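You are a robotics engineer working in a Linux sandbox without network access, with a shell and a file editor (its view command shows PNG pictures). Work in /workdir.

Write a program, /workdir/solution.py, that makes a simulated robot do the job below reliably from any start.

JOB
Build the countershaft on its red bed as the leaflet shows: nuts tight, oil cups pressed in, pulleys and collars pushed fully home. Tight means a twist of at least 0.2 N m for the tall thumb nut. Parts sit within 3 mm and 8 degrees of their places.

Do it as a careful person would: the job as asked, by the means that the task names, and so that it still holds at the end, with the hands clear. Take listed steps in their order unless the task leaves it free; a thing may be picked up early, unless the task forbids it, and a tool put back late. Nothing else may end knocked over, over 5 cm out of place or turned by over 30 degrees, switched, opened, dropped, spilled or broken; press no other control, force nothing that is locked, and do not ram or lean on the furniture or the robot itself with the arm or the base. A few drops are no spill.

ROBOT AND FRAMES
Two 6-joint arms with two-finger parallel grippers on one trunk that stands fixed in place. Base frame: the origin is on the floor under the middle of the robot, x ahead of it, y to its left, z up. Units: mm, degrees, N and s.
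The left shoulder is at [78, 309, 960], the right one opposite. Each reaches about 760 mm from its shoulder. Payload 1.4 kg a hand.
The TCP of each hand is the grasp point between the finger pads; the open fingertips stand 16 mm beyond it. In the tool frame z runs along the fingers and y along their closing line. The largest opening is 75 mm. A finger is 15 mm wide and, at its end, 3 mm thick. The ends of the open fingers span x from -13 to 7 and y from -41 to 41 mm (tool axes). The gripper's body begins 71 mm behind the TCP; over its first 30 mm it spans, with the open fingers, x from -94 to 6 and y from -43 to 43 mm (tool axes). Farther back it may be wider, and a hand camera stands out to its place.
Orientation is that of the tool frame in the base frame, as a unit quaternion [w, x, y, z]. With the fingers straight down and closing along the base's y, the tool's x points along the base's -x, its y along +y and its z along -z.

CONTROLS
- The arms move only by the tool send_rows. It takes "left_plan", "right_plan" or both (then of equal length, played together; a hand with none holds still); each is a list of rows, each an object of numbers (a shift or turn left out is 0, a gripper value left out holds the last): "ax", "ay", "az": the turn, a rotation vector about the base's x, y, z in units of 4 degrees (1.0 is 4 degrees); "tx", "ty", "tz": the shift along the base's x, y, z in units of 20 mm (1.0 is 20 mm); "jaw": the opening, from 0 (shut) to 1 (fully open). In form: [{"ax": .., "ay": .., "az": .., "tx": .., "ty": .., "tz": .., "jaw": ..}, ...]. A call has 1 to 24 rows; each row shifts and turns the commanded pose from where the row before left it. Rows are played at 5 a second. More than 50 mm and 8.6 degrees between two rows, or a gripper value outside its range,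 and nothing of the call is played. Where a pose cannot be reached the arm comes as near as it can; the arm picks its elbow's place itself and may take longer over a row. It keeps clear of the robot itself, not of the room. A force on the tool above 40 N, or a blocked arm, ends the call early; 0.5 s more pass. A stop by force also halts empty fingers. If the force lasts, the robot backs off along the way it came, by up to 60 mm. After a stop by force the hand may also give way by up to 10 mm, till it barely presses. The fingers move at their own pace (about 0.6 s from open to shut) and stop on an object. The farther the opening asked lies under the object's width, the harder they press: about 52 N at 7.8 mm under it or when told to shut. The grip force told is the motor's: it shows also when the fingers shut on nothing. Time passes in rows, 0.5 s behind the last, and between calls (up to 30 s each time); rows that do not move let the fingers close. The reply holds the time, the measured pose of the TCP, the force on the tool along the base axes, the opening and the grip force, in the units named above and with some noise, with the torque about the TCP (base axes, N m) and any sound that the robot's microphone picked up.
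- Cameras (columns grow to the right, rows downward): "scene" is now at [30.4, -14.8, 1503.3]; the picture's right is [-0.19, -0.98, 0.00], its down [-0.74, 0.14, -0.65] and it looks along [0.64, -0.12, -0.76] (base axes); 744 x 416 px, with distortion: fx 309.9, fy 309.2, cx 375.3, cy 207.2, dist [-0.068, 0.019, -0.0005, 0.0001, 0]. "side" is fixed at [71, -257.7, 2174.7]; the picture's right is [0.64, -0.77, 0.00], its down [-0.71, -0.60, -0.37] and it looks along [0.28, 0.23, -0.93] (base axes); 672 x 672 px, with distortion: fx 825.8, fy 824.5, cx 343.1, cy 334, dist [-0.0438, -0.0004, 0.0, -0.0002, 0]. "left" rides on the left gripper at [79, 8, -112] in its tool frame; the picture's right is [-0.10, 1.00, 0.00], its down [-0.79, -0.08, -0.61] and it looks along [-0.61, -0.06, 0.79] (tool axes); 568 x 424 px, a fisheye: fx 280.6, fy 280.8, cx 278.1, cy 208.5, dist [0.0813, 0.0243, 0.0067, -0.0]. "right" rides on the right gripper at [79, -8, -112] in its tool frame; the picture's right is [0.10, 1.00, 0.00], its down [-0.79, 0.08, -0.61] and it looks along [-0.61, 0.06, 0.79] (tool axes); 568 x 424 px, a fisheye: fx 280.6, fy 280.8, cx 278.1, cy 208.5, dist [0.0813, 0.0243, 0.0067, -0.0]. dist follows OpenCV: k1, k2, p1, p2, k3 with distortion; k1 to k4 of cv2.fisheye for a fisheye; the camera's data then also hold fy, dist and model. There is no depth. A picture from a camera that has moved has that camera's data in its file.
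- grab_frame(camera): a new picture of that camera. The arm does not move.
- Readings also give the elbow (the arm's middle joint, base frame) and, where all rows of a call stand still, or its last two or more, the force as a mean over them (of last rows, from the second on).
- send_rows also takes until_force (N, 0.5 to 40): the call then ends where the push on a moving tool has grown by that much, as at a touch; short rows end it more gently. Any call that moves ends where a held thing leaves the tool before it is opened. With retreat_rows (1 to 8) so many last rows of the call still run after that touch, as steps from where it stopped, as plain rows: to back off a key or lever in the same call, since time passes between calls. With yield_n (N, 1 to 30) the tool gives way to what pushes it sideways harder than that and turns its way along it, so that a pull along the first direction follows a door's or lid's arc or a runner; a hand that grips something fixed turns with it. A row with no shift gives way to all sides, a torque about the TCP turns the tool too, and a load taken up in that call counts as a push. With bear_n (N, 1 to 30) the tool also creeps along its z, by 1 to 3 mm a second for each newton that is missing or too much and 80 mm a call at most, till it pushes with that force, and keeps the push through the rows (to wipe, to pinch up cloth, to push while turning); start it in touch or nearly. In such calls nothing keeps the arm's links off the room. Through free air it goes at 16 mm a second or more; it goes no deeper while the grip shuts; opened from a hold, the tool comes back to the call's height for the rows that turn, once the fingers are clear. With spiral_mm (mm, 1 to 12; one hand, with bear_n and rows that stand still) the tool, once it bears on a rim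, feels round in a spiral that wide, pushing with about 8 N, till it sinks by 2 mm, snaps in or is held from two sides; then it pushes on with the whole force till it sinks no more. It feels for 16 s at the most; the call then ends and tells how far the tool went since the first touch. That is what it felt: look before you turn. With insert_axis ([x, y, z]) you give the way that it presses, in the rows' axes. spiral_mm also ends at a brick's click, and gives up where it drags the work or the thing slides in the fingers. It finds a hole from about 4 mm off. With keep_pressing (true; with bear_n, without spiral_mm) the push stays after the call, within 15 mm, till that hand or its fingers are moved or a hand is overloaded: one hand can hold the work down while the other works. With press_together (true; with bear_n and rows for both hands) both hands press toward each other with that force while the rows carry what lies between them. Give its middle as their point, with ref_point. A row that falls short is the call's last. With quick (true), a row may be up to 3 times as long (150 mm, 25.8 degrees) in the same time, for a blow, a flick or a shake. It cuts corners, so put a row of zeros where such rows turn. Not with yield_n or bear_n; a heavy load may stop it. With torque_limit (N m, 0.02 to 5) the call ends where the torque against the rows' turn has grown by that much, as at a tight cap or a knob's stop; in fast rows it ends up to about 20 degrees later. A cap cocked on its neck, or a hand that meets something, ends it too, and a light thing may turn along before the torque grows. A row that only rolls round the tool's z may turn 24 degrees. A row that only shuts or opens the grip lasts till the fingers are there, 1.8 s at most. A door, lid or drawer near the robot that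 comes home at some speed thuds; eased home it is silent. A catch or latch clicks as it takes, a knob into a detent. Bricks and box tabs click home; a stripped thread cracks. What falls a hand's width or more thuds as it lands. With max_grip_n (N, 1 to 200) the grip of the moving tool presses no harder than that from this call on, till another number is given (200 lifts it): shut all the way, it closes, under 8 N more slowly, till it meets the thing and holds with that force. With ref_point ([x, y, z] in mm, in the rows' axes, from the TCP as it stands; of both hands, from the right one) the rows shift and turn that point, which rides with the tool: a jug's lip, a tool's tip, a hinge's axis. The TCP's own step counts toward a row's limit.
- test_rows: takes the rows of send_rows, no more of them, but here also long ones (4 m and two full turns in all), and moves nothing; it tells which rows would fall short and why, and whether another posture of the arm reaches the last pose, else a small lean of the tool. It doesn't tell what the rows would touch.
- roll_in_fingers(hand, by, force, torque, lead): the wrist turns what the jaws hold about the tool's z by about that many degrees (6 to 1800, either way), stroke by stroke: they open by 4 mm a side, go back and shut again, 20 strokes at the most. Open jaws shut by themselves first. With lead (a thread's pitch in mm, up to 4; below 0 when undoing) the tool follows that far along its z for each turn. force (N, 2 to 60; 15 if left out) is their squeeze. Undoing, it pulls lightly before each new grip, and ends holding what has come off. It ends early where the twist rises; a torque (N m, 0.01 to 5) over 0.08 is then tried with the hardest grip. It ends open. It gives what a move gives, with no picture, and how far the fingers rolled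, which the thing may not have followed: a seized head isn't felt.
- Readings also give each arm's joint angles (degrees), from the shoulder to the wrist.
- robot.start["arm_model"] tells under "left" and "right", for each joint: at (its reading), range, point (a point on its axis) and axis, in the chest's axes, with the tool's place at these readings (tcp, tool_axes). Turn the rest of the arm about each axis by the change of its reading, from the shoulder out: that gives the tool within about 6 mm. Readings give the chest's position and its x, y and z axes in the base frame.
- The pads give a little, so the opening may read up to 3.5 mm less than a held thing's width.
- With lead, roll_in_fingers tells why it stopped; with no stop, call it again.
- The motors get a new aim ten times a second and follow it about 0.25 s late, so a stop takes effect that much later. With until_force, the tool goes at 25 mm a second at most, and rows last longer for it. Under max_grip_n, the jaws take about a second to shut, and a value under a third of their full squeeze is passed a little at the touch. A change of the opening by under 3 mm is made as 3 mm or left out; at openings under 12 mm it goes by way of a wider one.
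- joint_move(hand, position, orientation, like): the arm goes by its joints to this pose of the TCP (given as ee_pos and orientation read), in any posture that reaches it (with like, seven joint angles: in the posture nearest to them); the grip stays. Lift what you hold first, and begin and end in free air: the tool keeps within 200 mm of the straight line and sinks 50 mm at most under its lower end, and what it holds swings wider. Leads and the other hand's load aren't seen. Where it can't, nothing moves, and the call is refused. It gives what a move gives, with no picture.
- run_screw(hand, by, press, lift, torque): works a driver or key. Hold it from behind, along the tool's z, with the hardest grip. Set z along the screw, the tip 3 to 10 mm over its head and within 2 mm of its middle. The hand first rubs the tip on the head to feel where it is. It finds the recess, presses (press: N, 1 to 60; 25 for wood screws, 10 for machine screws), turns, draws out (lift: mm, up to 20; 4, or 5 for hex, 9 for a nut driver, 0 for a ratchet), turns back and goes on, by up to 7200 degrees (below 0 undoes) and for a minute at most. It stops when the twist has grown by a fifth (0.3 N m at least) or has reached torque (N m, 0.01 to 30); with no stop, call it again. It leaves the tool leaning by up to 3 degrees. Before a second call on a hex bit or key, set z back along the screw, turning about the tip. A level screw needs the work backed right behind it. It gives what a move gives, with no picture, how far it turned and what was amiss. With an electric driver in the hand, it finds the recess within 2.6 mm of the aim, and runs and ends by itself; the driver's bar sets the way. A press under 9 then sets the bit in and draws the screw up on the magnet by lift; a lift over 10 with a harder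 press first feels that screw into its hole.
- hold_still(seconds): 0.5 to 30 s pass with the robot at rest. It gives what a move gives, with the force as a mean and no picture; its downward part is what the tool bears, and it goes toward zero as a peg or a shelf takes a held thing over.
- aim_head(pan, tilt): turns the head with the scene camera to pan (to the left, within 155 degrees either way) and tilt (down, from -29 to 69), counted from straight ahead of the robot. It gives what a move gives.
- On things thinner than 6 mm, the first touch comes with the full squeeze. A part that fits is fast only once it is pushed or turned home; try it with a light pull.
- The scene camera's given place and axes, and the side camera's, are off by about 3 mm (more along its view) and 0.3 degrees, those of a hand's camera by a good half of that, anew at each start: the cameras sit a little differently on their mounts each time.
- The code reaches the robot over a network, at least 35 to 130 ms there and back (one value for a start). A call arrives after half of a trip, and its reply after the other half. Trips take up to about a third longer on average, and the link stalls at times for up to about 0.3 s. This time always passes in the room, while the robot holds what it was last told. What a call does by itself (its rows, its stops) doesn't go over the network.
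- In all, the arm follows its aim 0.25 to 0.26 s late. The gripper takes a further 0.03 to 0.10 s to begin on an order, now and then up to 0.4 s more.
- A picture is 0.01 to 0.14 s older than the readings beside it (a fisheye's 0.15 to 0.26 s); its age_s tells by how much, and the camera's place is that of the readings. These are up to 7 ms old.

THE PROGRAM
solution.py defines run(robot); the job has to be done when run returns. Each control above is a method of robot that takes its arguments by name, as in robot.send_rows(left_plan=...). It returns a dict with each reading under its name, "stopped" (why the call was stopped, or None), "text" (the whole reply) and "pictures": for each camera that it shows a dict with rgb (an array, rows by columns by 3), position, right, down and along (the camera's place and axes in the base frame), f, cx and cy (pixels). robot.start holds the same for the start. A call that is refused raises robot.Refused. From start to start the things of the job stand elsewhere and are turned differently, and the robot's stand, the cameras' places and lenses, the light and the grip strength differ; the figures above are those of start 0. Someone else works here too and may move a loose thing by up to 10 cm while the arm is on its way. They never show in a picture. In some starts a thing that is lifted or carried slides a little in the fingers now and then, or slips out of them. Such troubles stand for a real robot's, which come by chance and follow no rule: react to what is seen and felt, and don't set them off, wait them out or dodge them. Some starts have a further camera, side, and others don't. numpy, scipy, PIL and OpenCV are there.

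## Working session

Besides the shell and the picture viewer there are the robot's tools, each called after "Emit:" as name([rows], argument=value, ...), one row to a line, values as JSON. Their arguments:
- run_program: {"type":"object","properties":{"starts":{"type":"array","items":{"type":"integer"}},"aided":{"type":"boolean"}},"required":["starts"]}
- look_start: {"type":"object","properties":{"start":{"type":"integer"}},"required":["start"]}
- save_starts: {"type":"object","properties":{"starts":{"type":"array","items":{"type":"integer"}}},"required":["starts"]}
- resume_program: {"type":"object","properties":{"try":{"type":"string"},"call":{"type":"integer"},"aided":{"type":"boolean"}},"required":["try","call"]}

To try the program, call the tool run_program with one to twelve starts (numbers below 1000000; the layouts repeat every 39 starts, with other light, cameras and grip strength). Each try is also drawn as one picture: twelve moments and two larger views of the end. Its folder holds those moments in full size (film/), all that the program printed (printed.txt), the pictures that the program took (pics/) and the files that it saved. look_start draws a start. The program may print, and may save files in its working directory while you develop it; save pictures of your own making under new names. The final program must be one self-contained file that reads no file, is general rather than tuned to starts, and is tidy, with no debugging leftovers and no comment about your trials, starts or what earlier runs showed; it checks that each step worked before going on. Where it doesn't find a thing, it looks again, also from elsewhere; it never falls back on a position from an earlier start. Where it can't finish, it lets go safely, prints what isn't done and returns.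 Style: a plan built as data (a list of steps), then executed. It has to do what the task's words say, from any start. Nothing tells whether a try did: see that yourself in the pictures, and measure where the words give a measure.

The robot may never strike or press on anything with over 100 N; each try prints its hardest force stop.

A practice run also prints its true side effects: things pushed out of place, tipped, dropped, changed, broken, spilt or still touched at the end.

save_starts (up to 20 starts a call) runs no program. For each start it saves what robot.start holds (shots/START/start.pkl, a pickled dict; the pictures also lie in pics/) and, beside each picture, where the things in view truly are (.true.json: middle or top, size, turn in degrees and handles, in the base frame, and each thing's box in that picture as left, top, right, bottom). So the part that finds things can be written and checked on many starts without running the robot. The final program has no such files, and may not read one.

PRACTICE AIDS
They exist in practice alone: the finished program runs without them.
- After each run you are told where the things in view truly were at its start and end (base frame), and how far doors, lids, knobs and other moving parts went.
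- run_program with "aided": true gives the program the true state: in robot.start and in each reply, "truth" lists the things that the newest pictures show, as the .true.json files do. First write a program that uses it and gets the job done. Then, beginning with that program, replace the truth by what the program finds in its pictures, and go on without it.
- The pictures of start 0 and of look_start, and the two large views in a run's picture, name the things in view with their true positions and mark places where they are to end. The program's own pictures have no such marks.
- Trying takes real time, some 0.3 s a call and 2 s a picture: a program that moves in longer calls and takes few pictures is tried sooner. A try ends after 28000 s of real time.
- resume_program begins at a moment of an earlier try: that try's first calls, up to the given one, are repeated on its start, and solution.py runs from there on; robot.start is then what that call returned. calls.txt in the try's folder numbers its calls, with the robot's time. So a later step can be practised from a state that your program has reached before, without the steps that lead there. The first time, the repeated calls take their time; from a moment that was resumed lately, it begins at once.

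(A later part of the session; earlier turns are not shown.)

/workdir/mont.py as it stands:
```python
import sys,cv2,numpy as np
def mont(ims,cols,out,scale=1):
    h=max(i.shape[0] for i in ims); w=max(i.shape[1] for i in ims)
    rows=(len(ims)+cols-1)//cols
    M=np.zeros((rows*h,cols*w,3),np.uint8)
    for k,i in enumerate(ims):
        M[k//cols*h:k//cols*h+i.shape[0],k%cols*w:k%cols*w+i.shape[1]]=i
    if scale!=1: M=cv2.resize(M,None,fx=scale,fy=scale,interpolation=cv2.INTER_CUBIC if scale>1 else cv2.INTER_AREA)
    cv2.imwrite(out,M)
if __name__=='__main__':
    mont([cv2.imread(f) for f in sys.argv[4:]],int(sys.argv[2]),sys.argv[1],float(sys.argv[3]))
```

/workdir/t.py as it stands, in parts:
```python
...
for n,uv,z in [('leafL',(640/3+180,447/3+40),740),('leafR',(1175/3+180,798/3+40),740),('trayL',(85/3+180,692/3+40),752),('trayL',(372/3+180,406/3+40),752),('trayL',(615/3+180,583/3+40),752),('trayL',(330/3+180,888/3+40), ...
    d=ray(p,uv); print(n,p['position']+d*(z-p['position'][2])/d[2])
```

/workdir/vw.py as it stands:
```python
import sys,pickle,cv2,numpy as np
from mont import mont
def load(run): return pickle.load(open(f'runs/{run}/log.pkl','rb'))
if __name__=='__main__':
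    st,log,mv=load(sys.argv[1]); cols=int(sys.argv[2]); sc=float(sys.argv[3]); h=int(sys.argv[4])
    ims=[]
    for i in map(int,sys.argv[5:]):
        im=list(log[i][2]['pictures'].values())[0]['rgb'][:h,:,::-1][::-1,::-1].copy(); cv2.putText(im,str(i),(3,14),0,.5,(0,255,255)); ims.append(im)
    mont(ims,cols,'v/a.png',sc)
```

View /workdir/v/a.png

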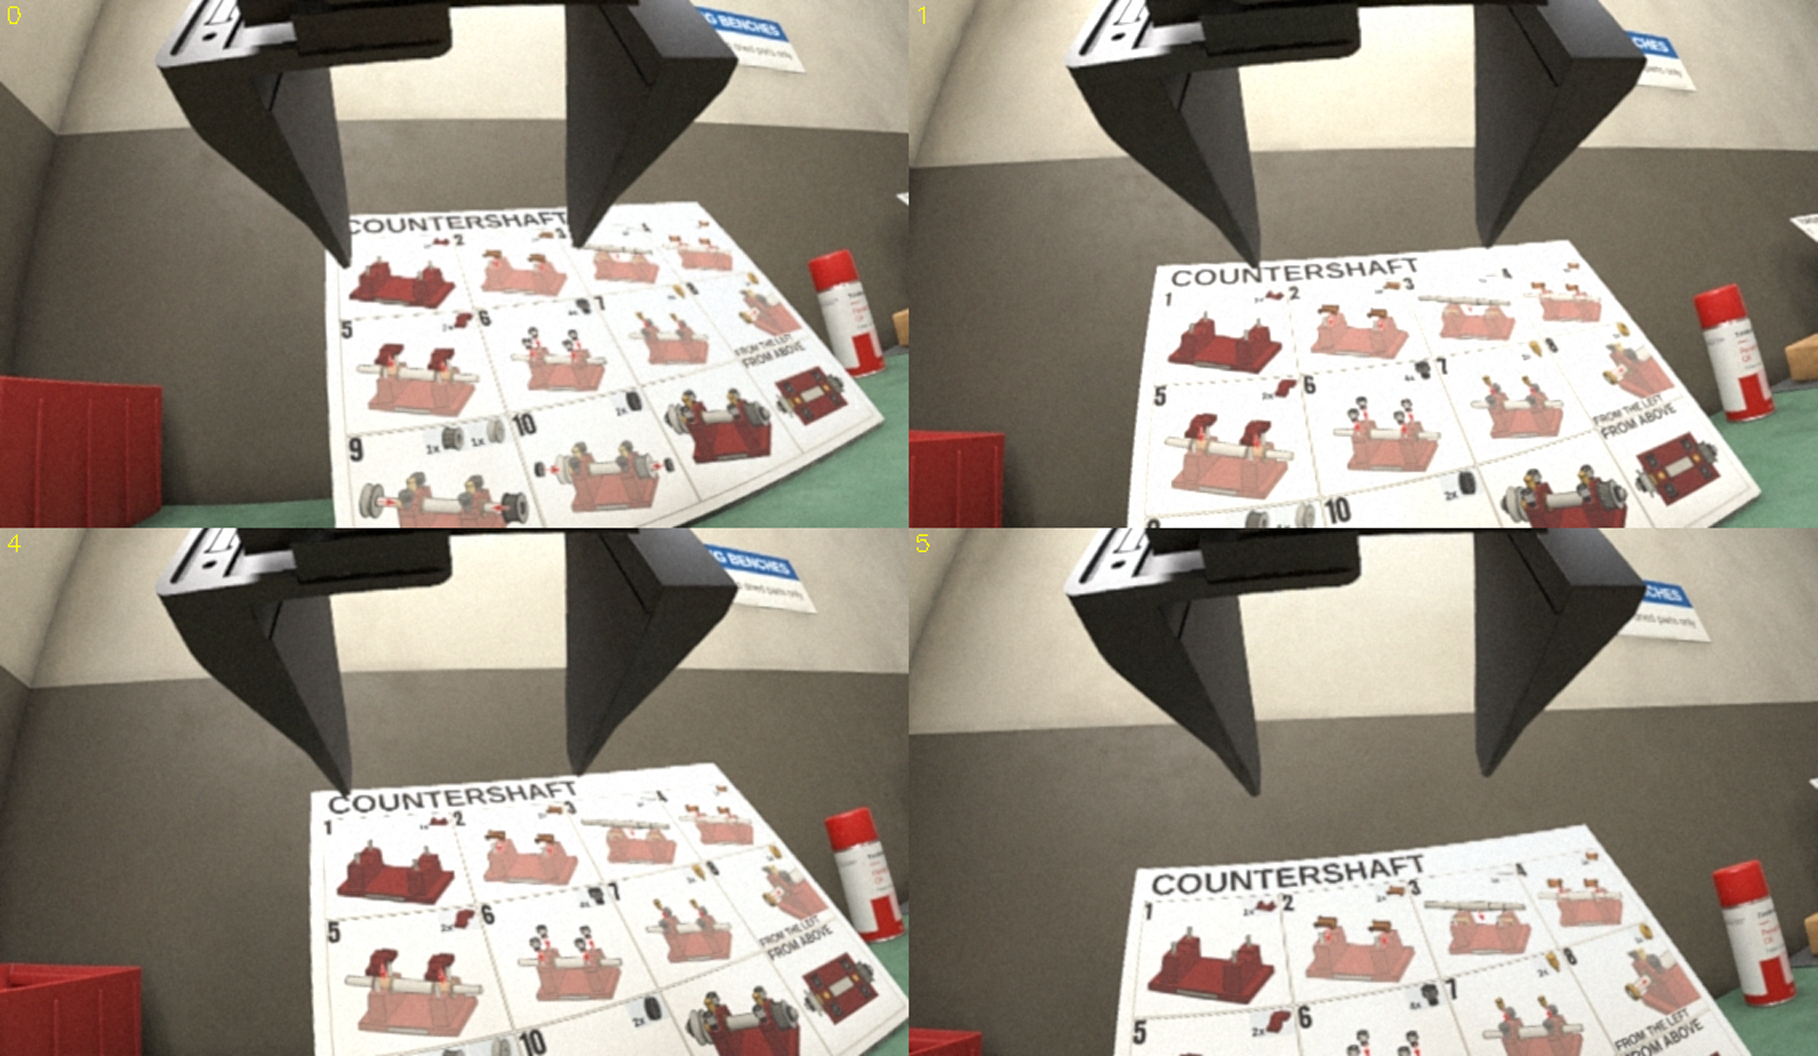

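```bash
cd /workdir; python3 - <<'E'
from vw import *
st,log,mv=load('006_start0')
def g(i): return list(log[i][2]['pictures'].values())[0]['rgb'][::-1,::-1,::-1]
mont([g(3)[130:400,80:540],g(46)[130:400,40:500]],1,'v/b.png',2.8)
E
python3 vw.py 006_start0 2 1.7 300 6 7 9 10 49 52
```

```text
(no output)
```

View /workdir/v/b.png

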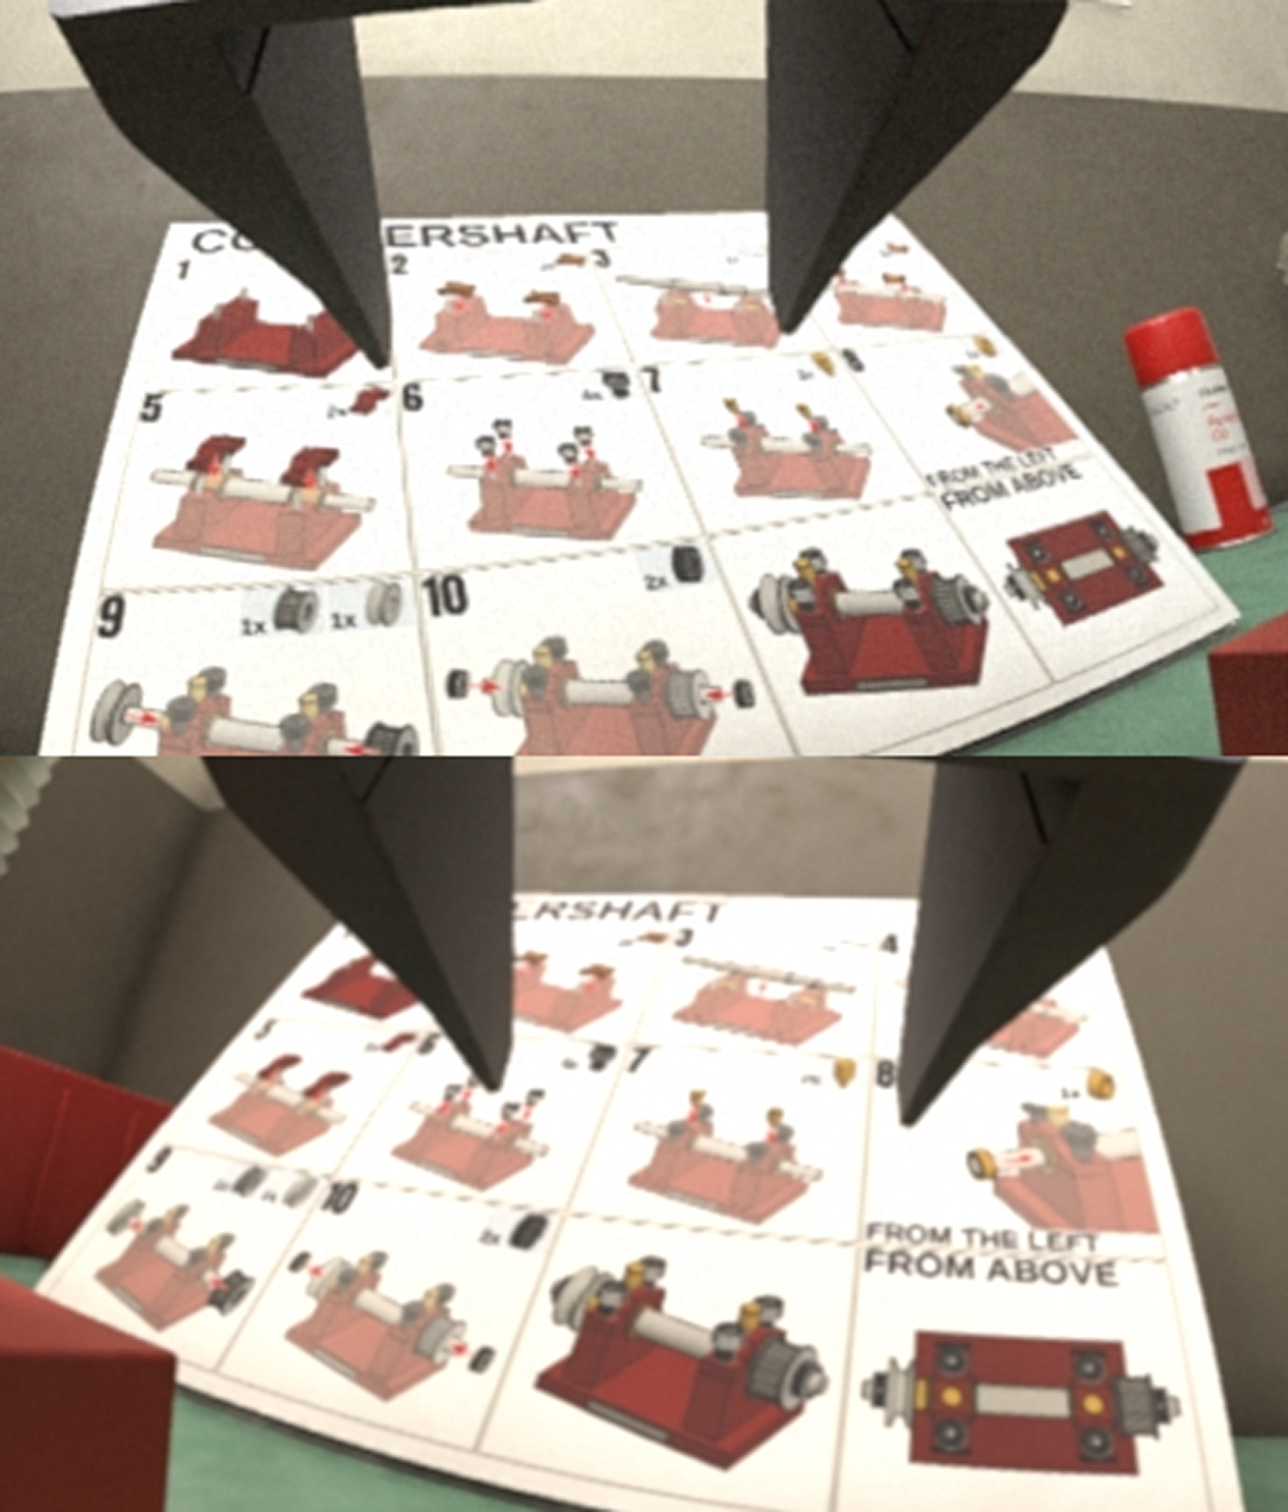

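View /workdir/v/a.png

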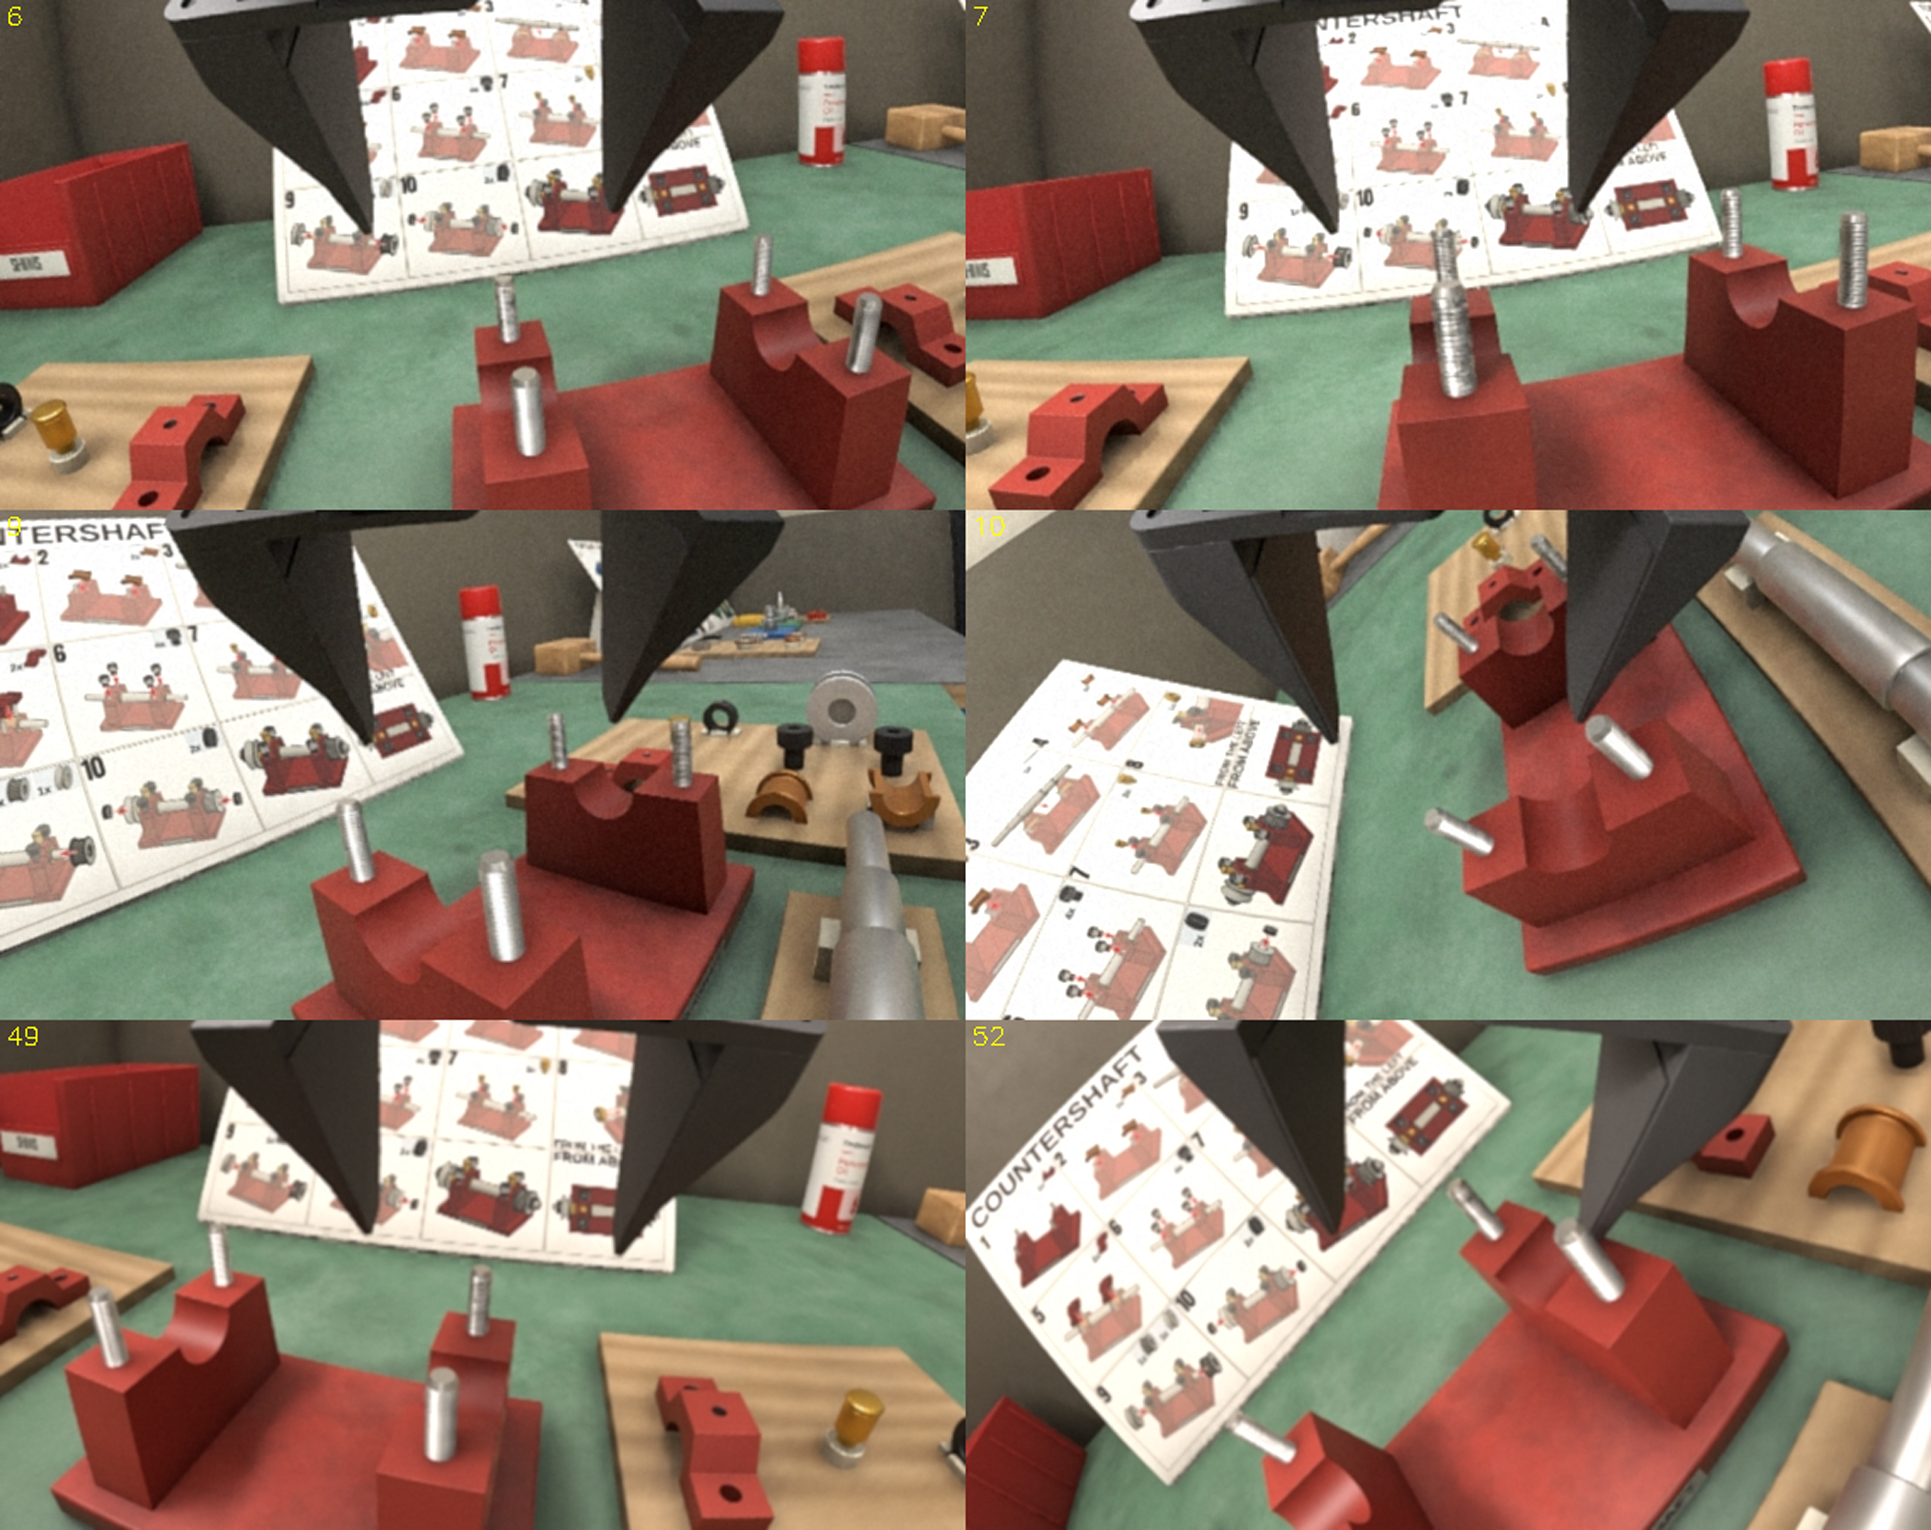

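```bash
cd /workdir; cat > crop.py <<'E'
from vw import *
import sys
def proj(p,P):
    d=np.asarray(P,float).reshape(-1,3)-p['position']; c=np.stack([d@p['right'],d@p['down'],d@p['along']],1)
    r=np.hypot(c[:,0],c[:,1]); th=np.arctan2(r,c[:,2]); k=p['dist']; td=th*(1+k[0]*th**2+k[1]*th**4+k[2]*th**6+k[3]*th**8)
    return np.stack([p['cx']+p['f']*td*c[:,0]/r,p['cy']+p['fy']*td*c[:,1]/r],1),np.linalg.norm(d,axis=1)
def crops(log,P,size,n,out=240,ids=None):
    c=[]
    for i,l in enumerate(log):
        p=list(l[2]['pictures'].values())[0]
        if ids is not None and i not in ids: continue
        uv,d=proj(p,P); u,v=uv[0]
        if 30<u<540 and 20<v<215: c.append((d[0],i,u,v,p))
    c.sort(key=lambda a:a[0]); ims=[]
    for d,i,u,v,p in c[:n]:
        s=out/(size*290/d)
        M=np.array([[-s,0,out/2+s*u],[0,-s,out/2+s*v]]); im=cv2.warpAffine(p['rgb'][:,:,::-1].copy(),M,(out,out),flags=cv2.INTER_CUBIC)
        cv2.putText(im,str(i),(3,14),0,.5,(0,255,255)); ims.append(im)
    while len(ims)<n: ims.append(np.zeros((out,out,3),np.uint8))
    return ims
if __name__=='__main__':
    st,log,mv=load('006_start0'); ims=[]
    for P,s in [((465,212,765),70),((530,212,761),70),((615,212,765),110),((615,280,769),60),((530,280,766),60)]: ims+=crops(log,P,s,6,280)
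    mont(ims,6,'v/a.png'); ims=[]
    for P,s in [((465,348,765),60),((551,348,781),100),((636,348,767),60),((499,-288,779),100),((483,100,774),130)]: ims+=crops(log,P,s,6,280)
    mont(ims,6,'v/b.png')
E
python3 crop.py
```

```text
(no output)
```

View /workdir/v/a.png

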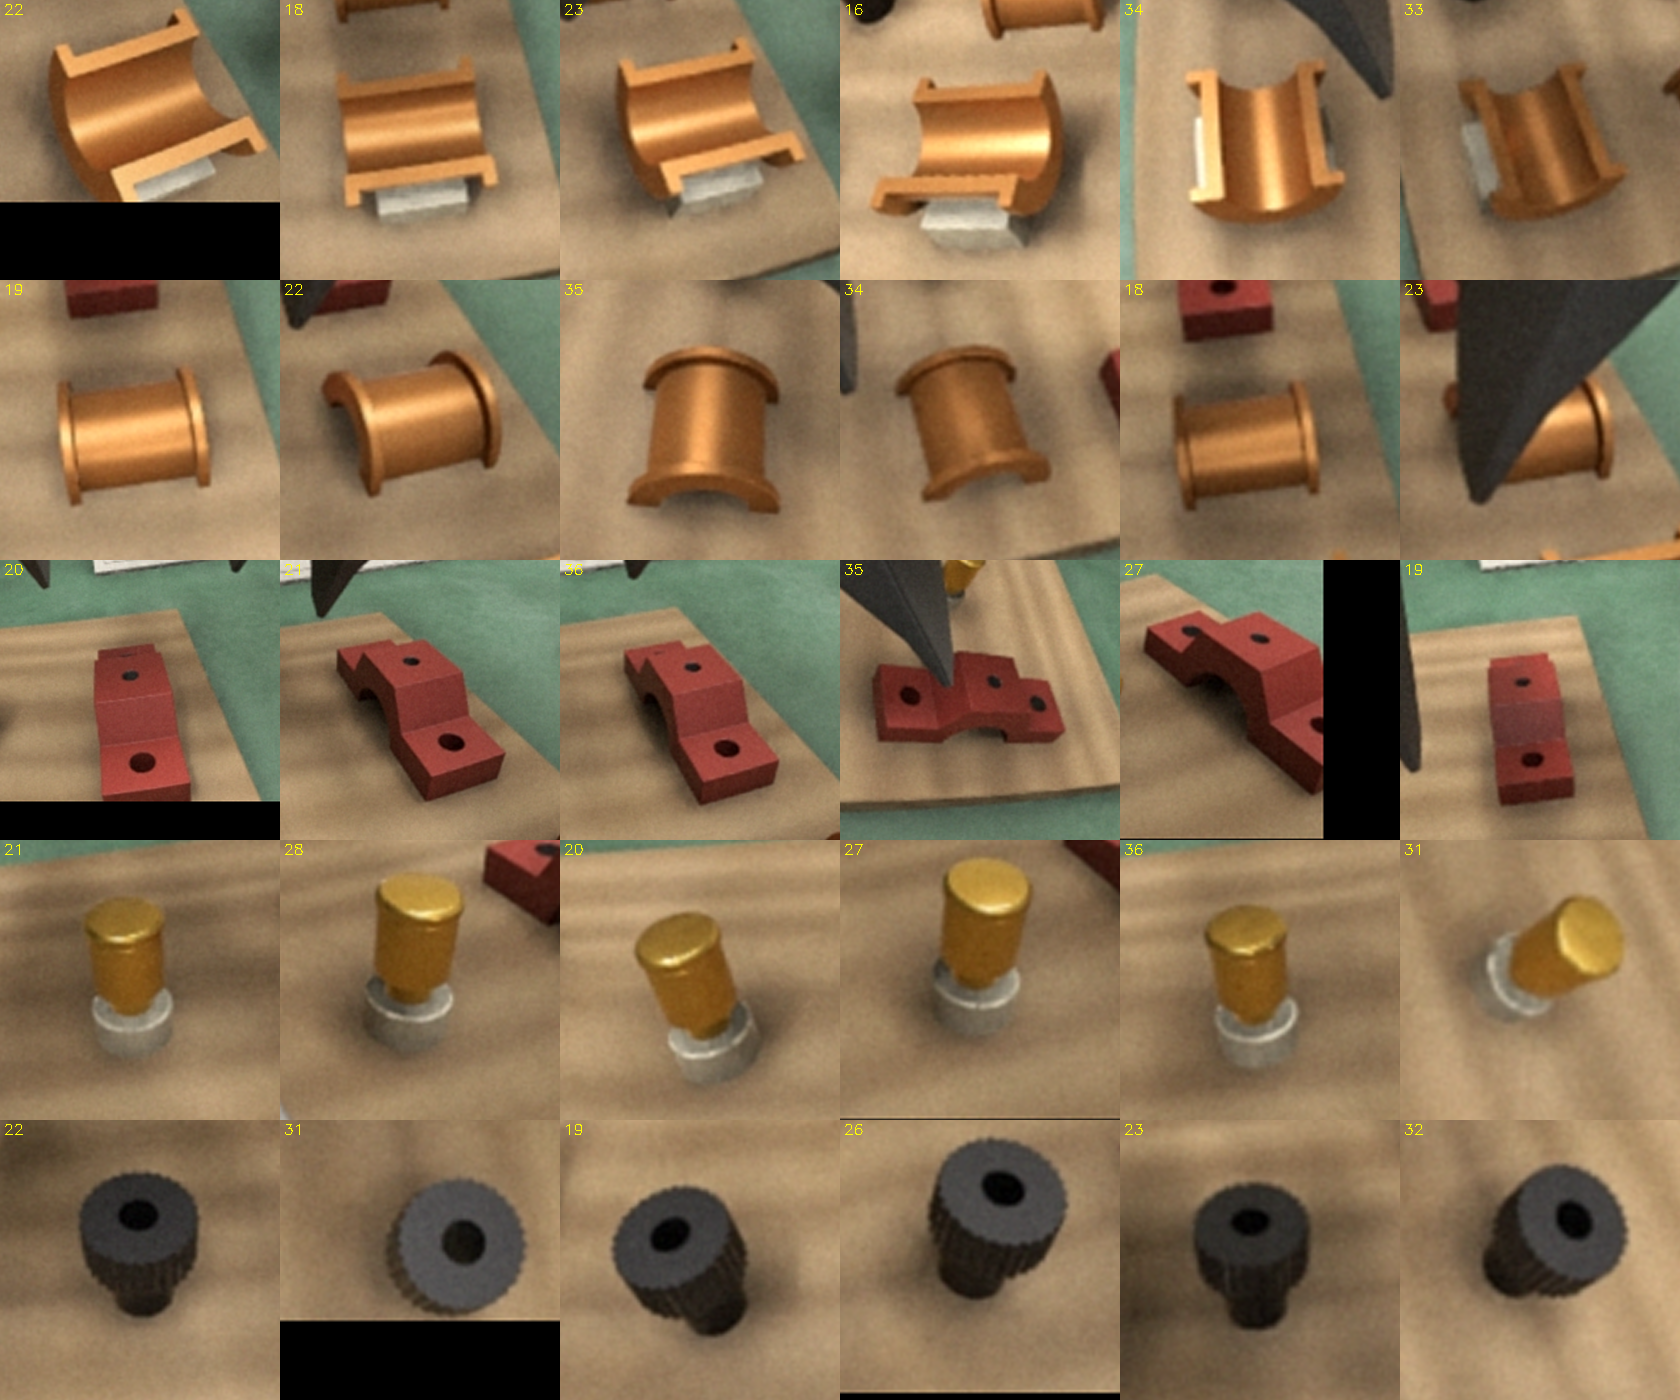

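View /workdir/v/b.png

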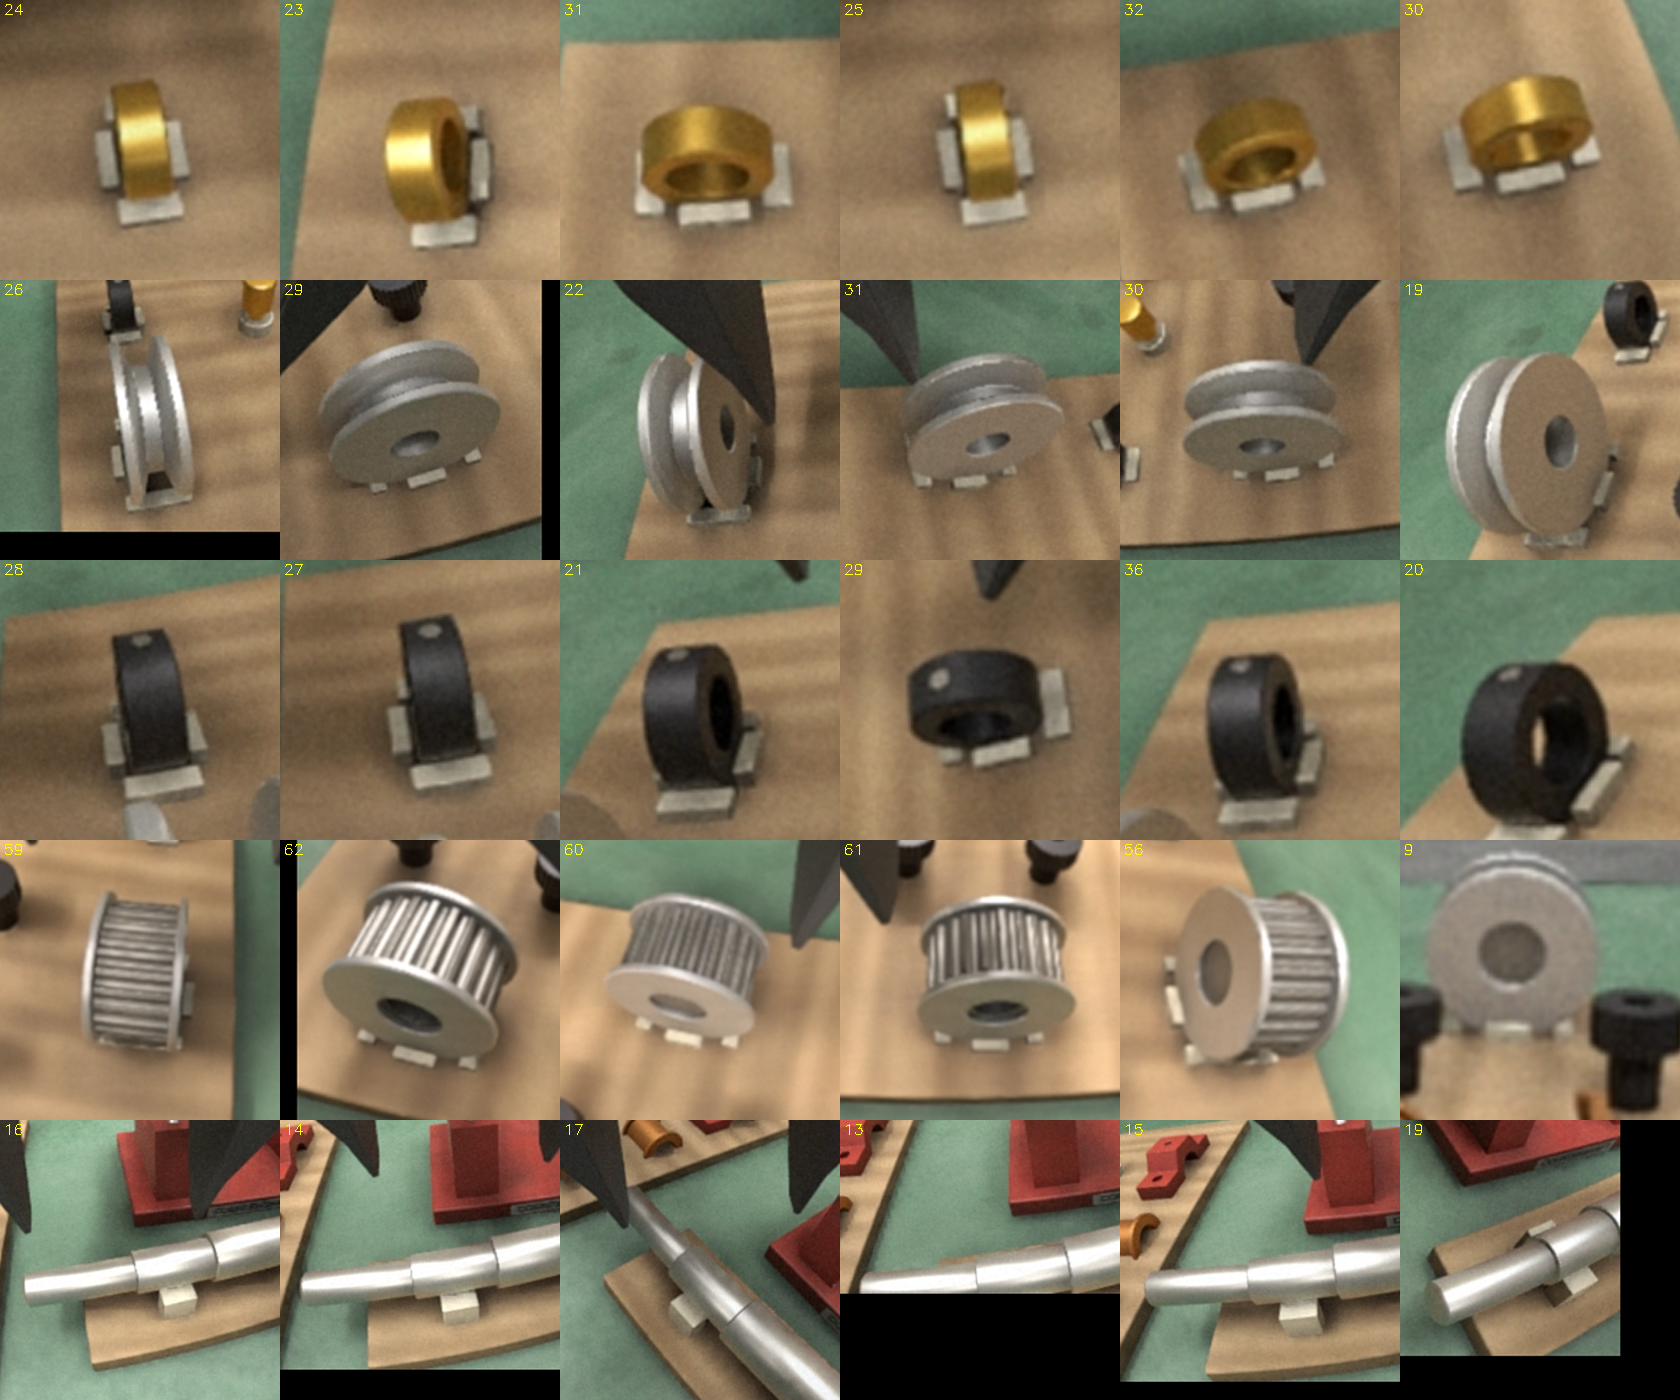

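```bash
cd /workdir; python3 - <<'E'
from vw import *
st,log,mv=load('006_start0')
def g(i):
    im=list(log[i][2]['pictures'].values())[0]['rgb'][:,:,::-1]
    im=(255*(im/255.)**0.55).astype(np.uint8)
    im=cv2.resize(im[150:380,90:490],None,fx=2.4,fy=2.4,interpolation=cv2.INTER_CUBIC)
    for u in range(100,490,50): cv2.putText(im,str(u),(int((u-90+.5)*2.4)-12,12),0,.4,(0,0,255)); cv2.line(im,(int((u-90+.5)*2.4),14),(int((u-90+.5)*2.4),22),(0,0,255))
    for v in range(175,380,25): cv2.putText(im,'-'+str(v),(0,int((v-150+.5)*2.4)+4),0,.4,(0,0,255))
    return im
print([log[i][3]['left_gripper_width'] for i in range(37,43)],[log[i][3]['right_gripper_width'] for i in range(63,69)])
mont([g(37),g(39),g(5),g(47)],2,'v/a.png')
E
```

```text
[0.0, 15.0, 30.0, 45.0, 60.0, 75.0] [0.0, 15.0, 30.0, 45.0, 60.0, 75.0]
```

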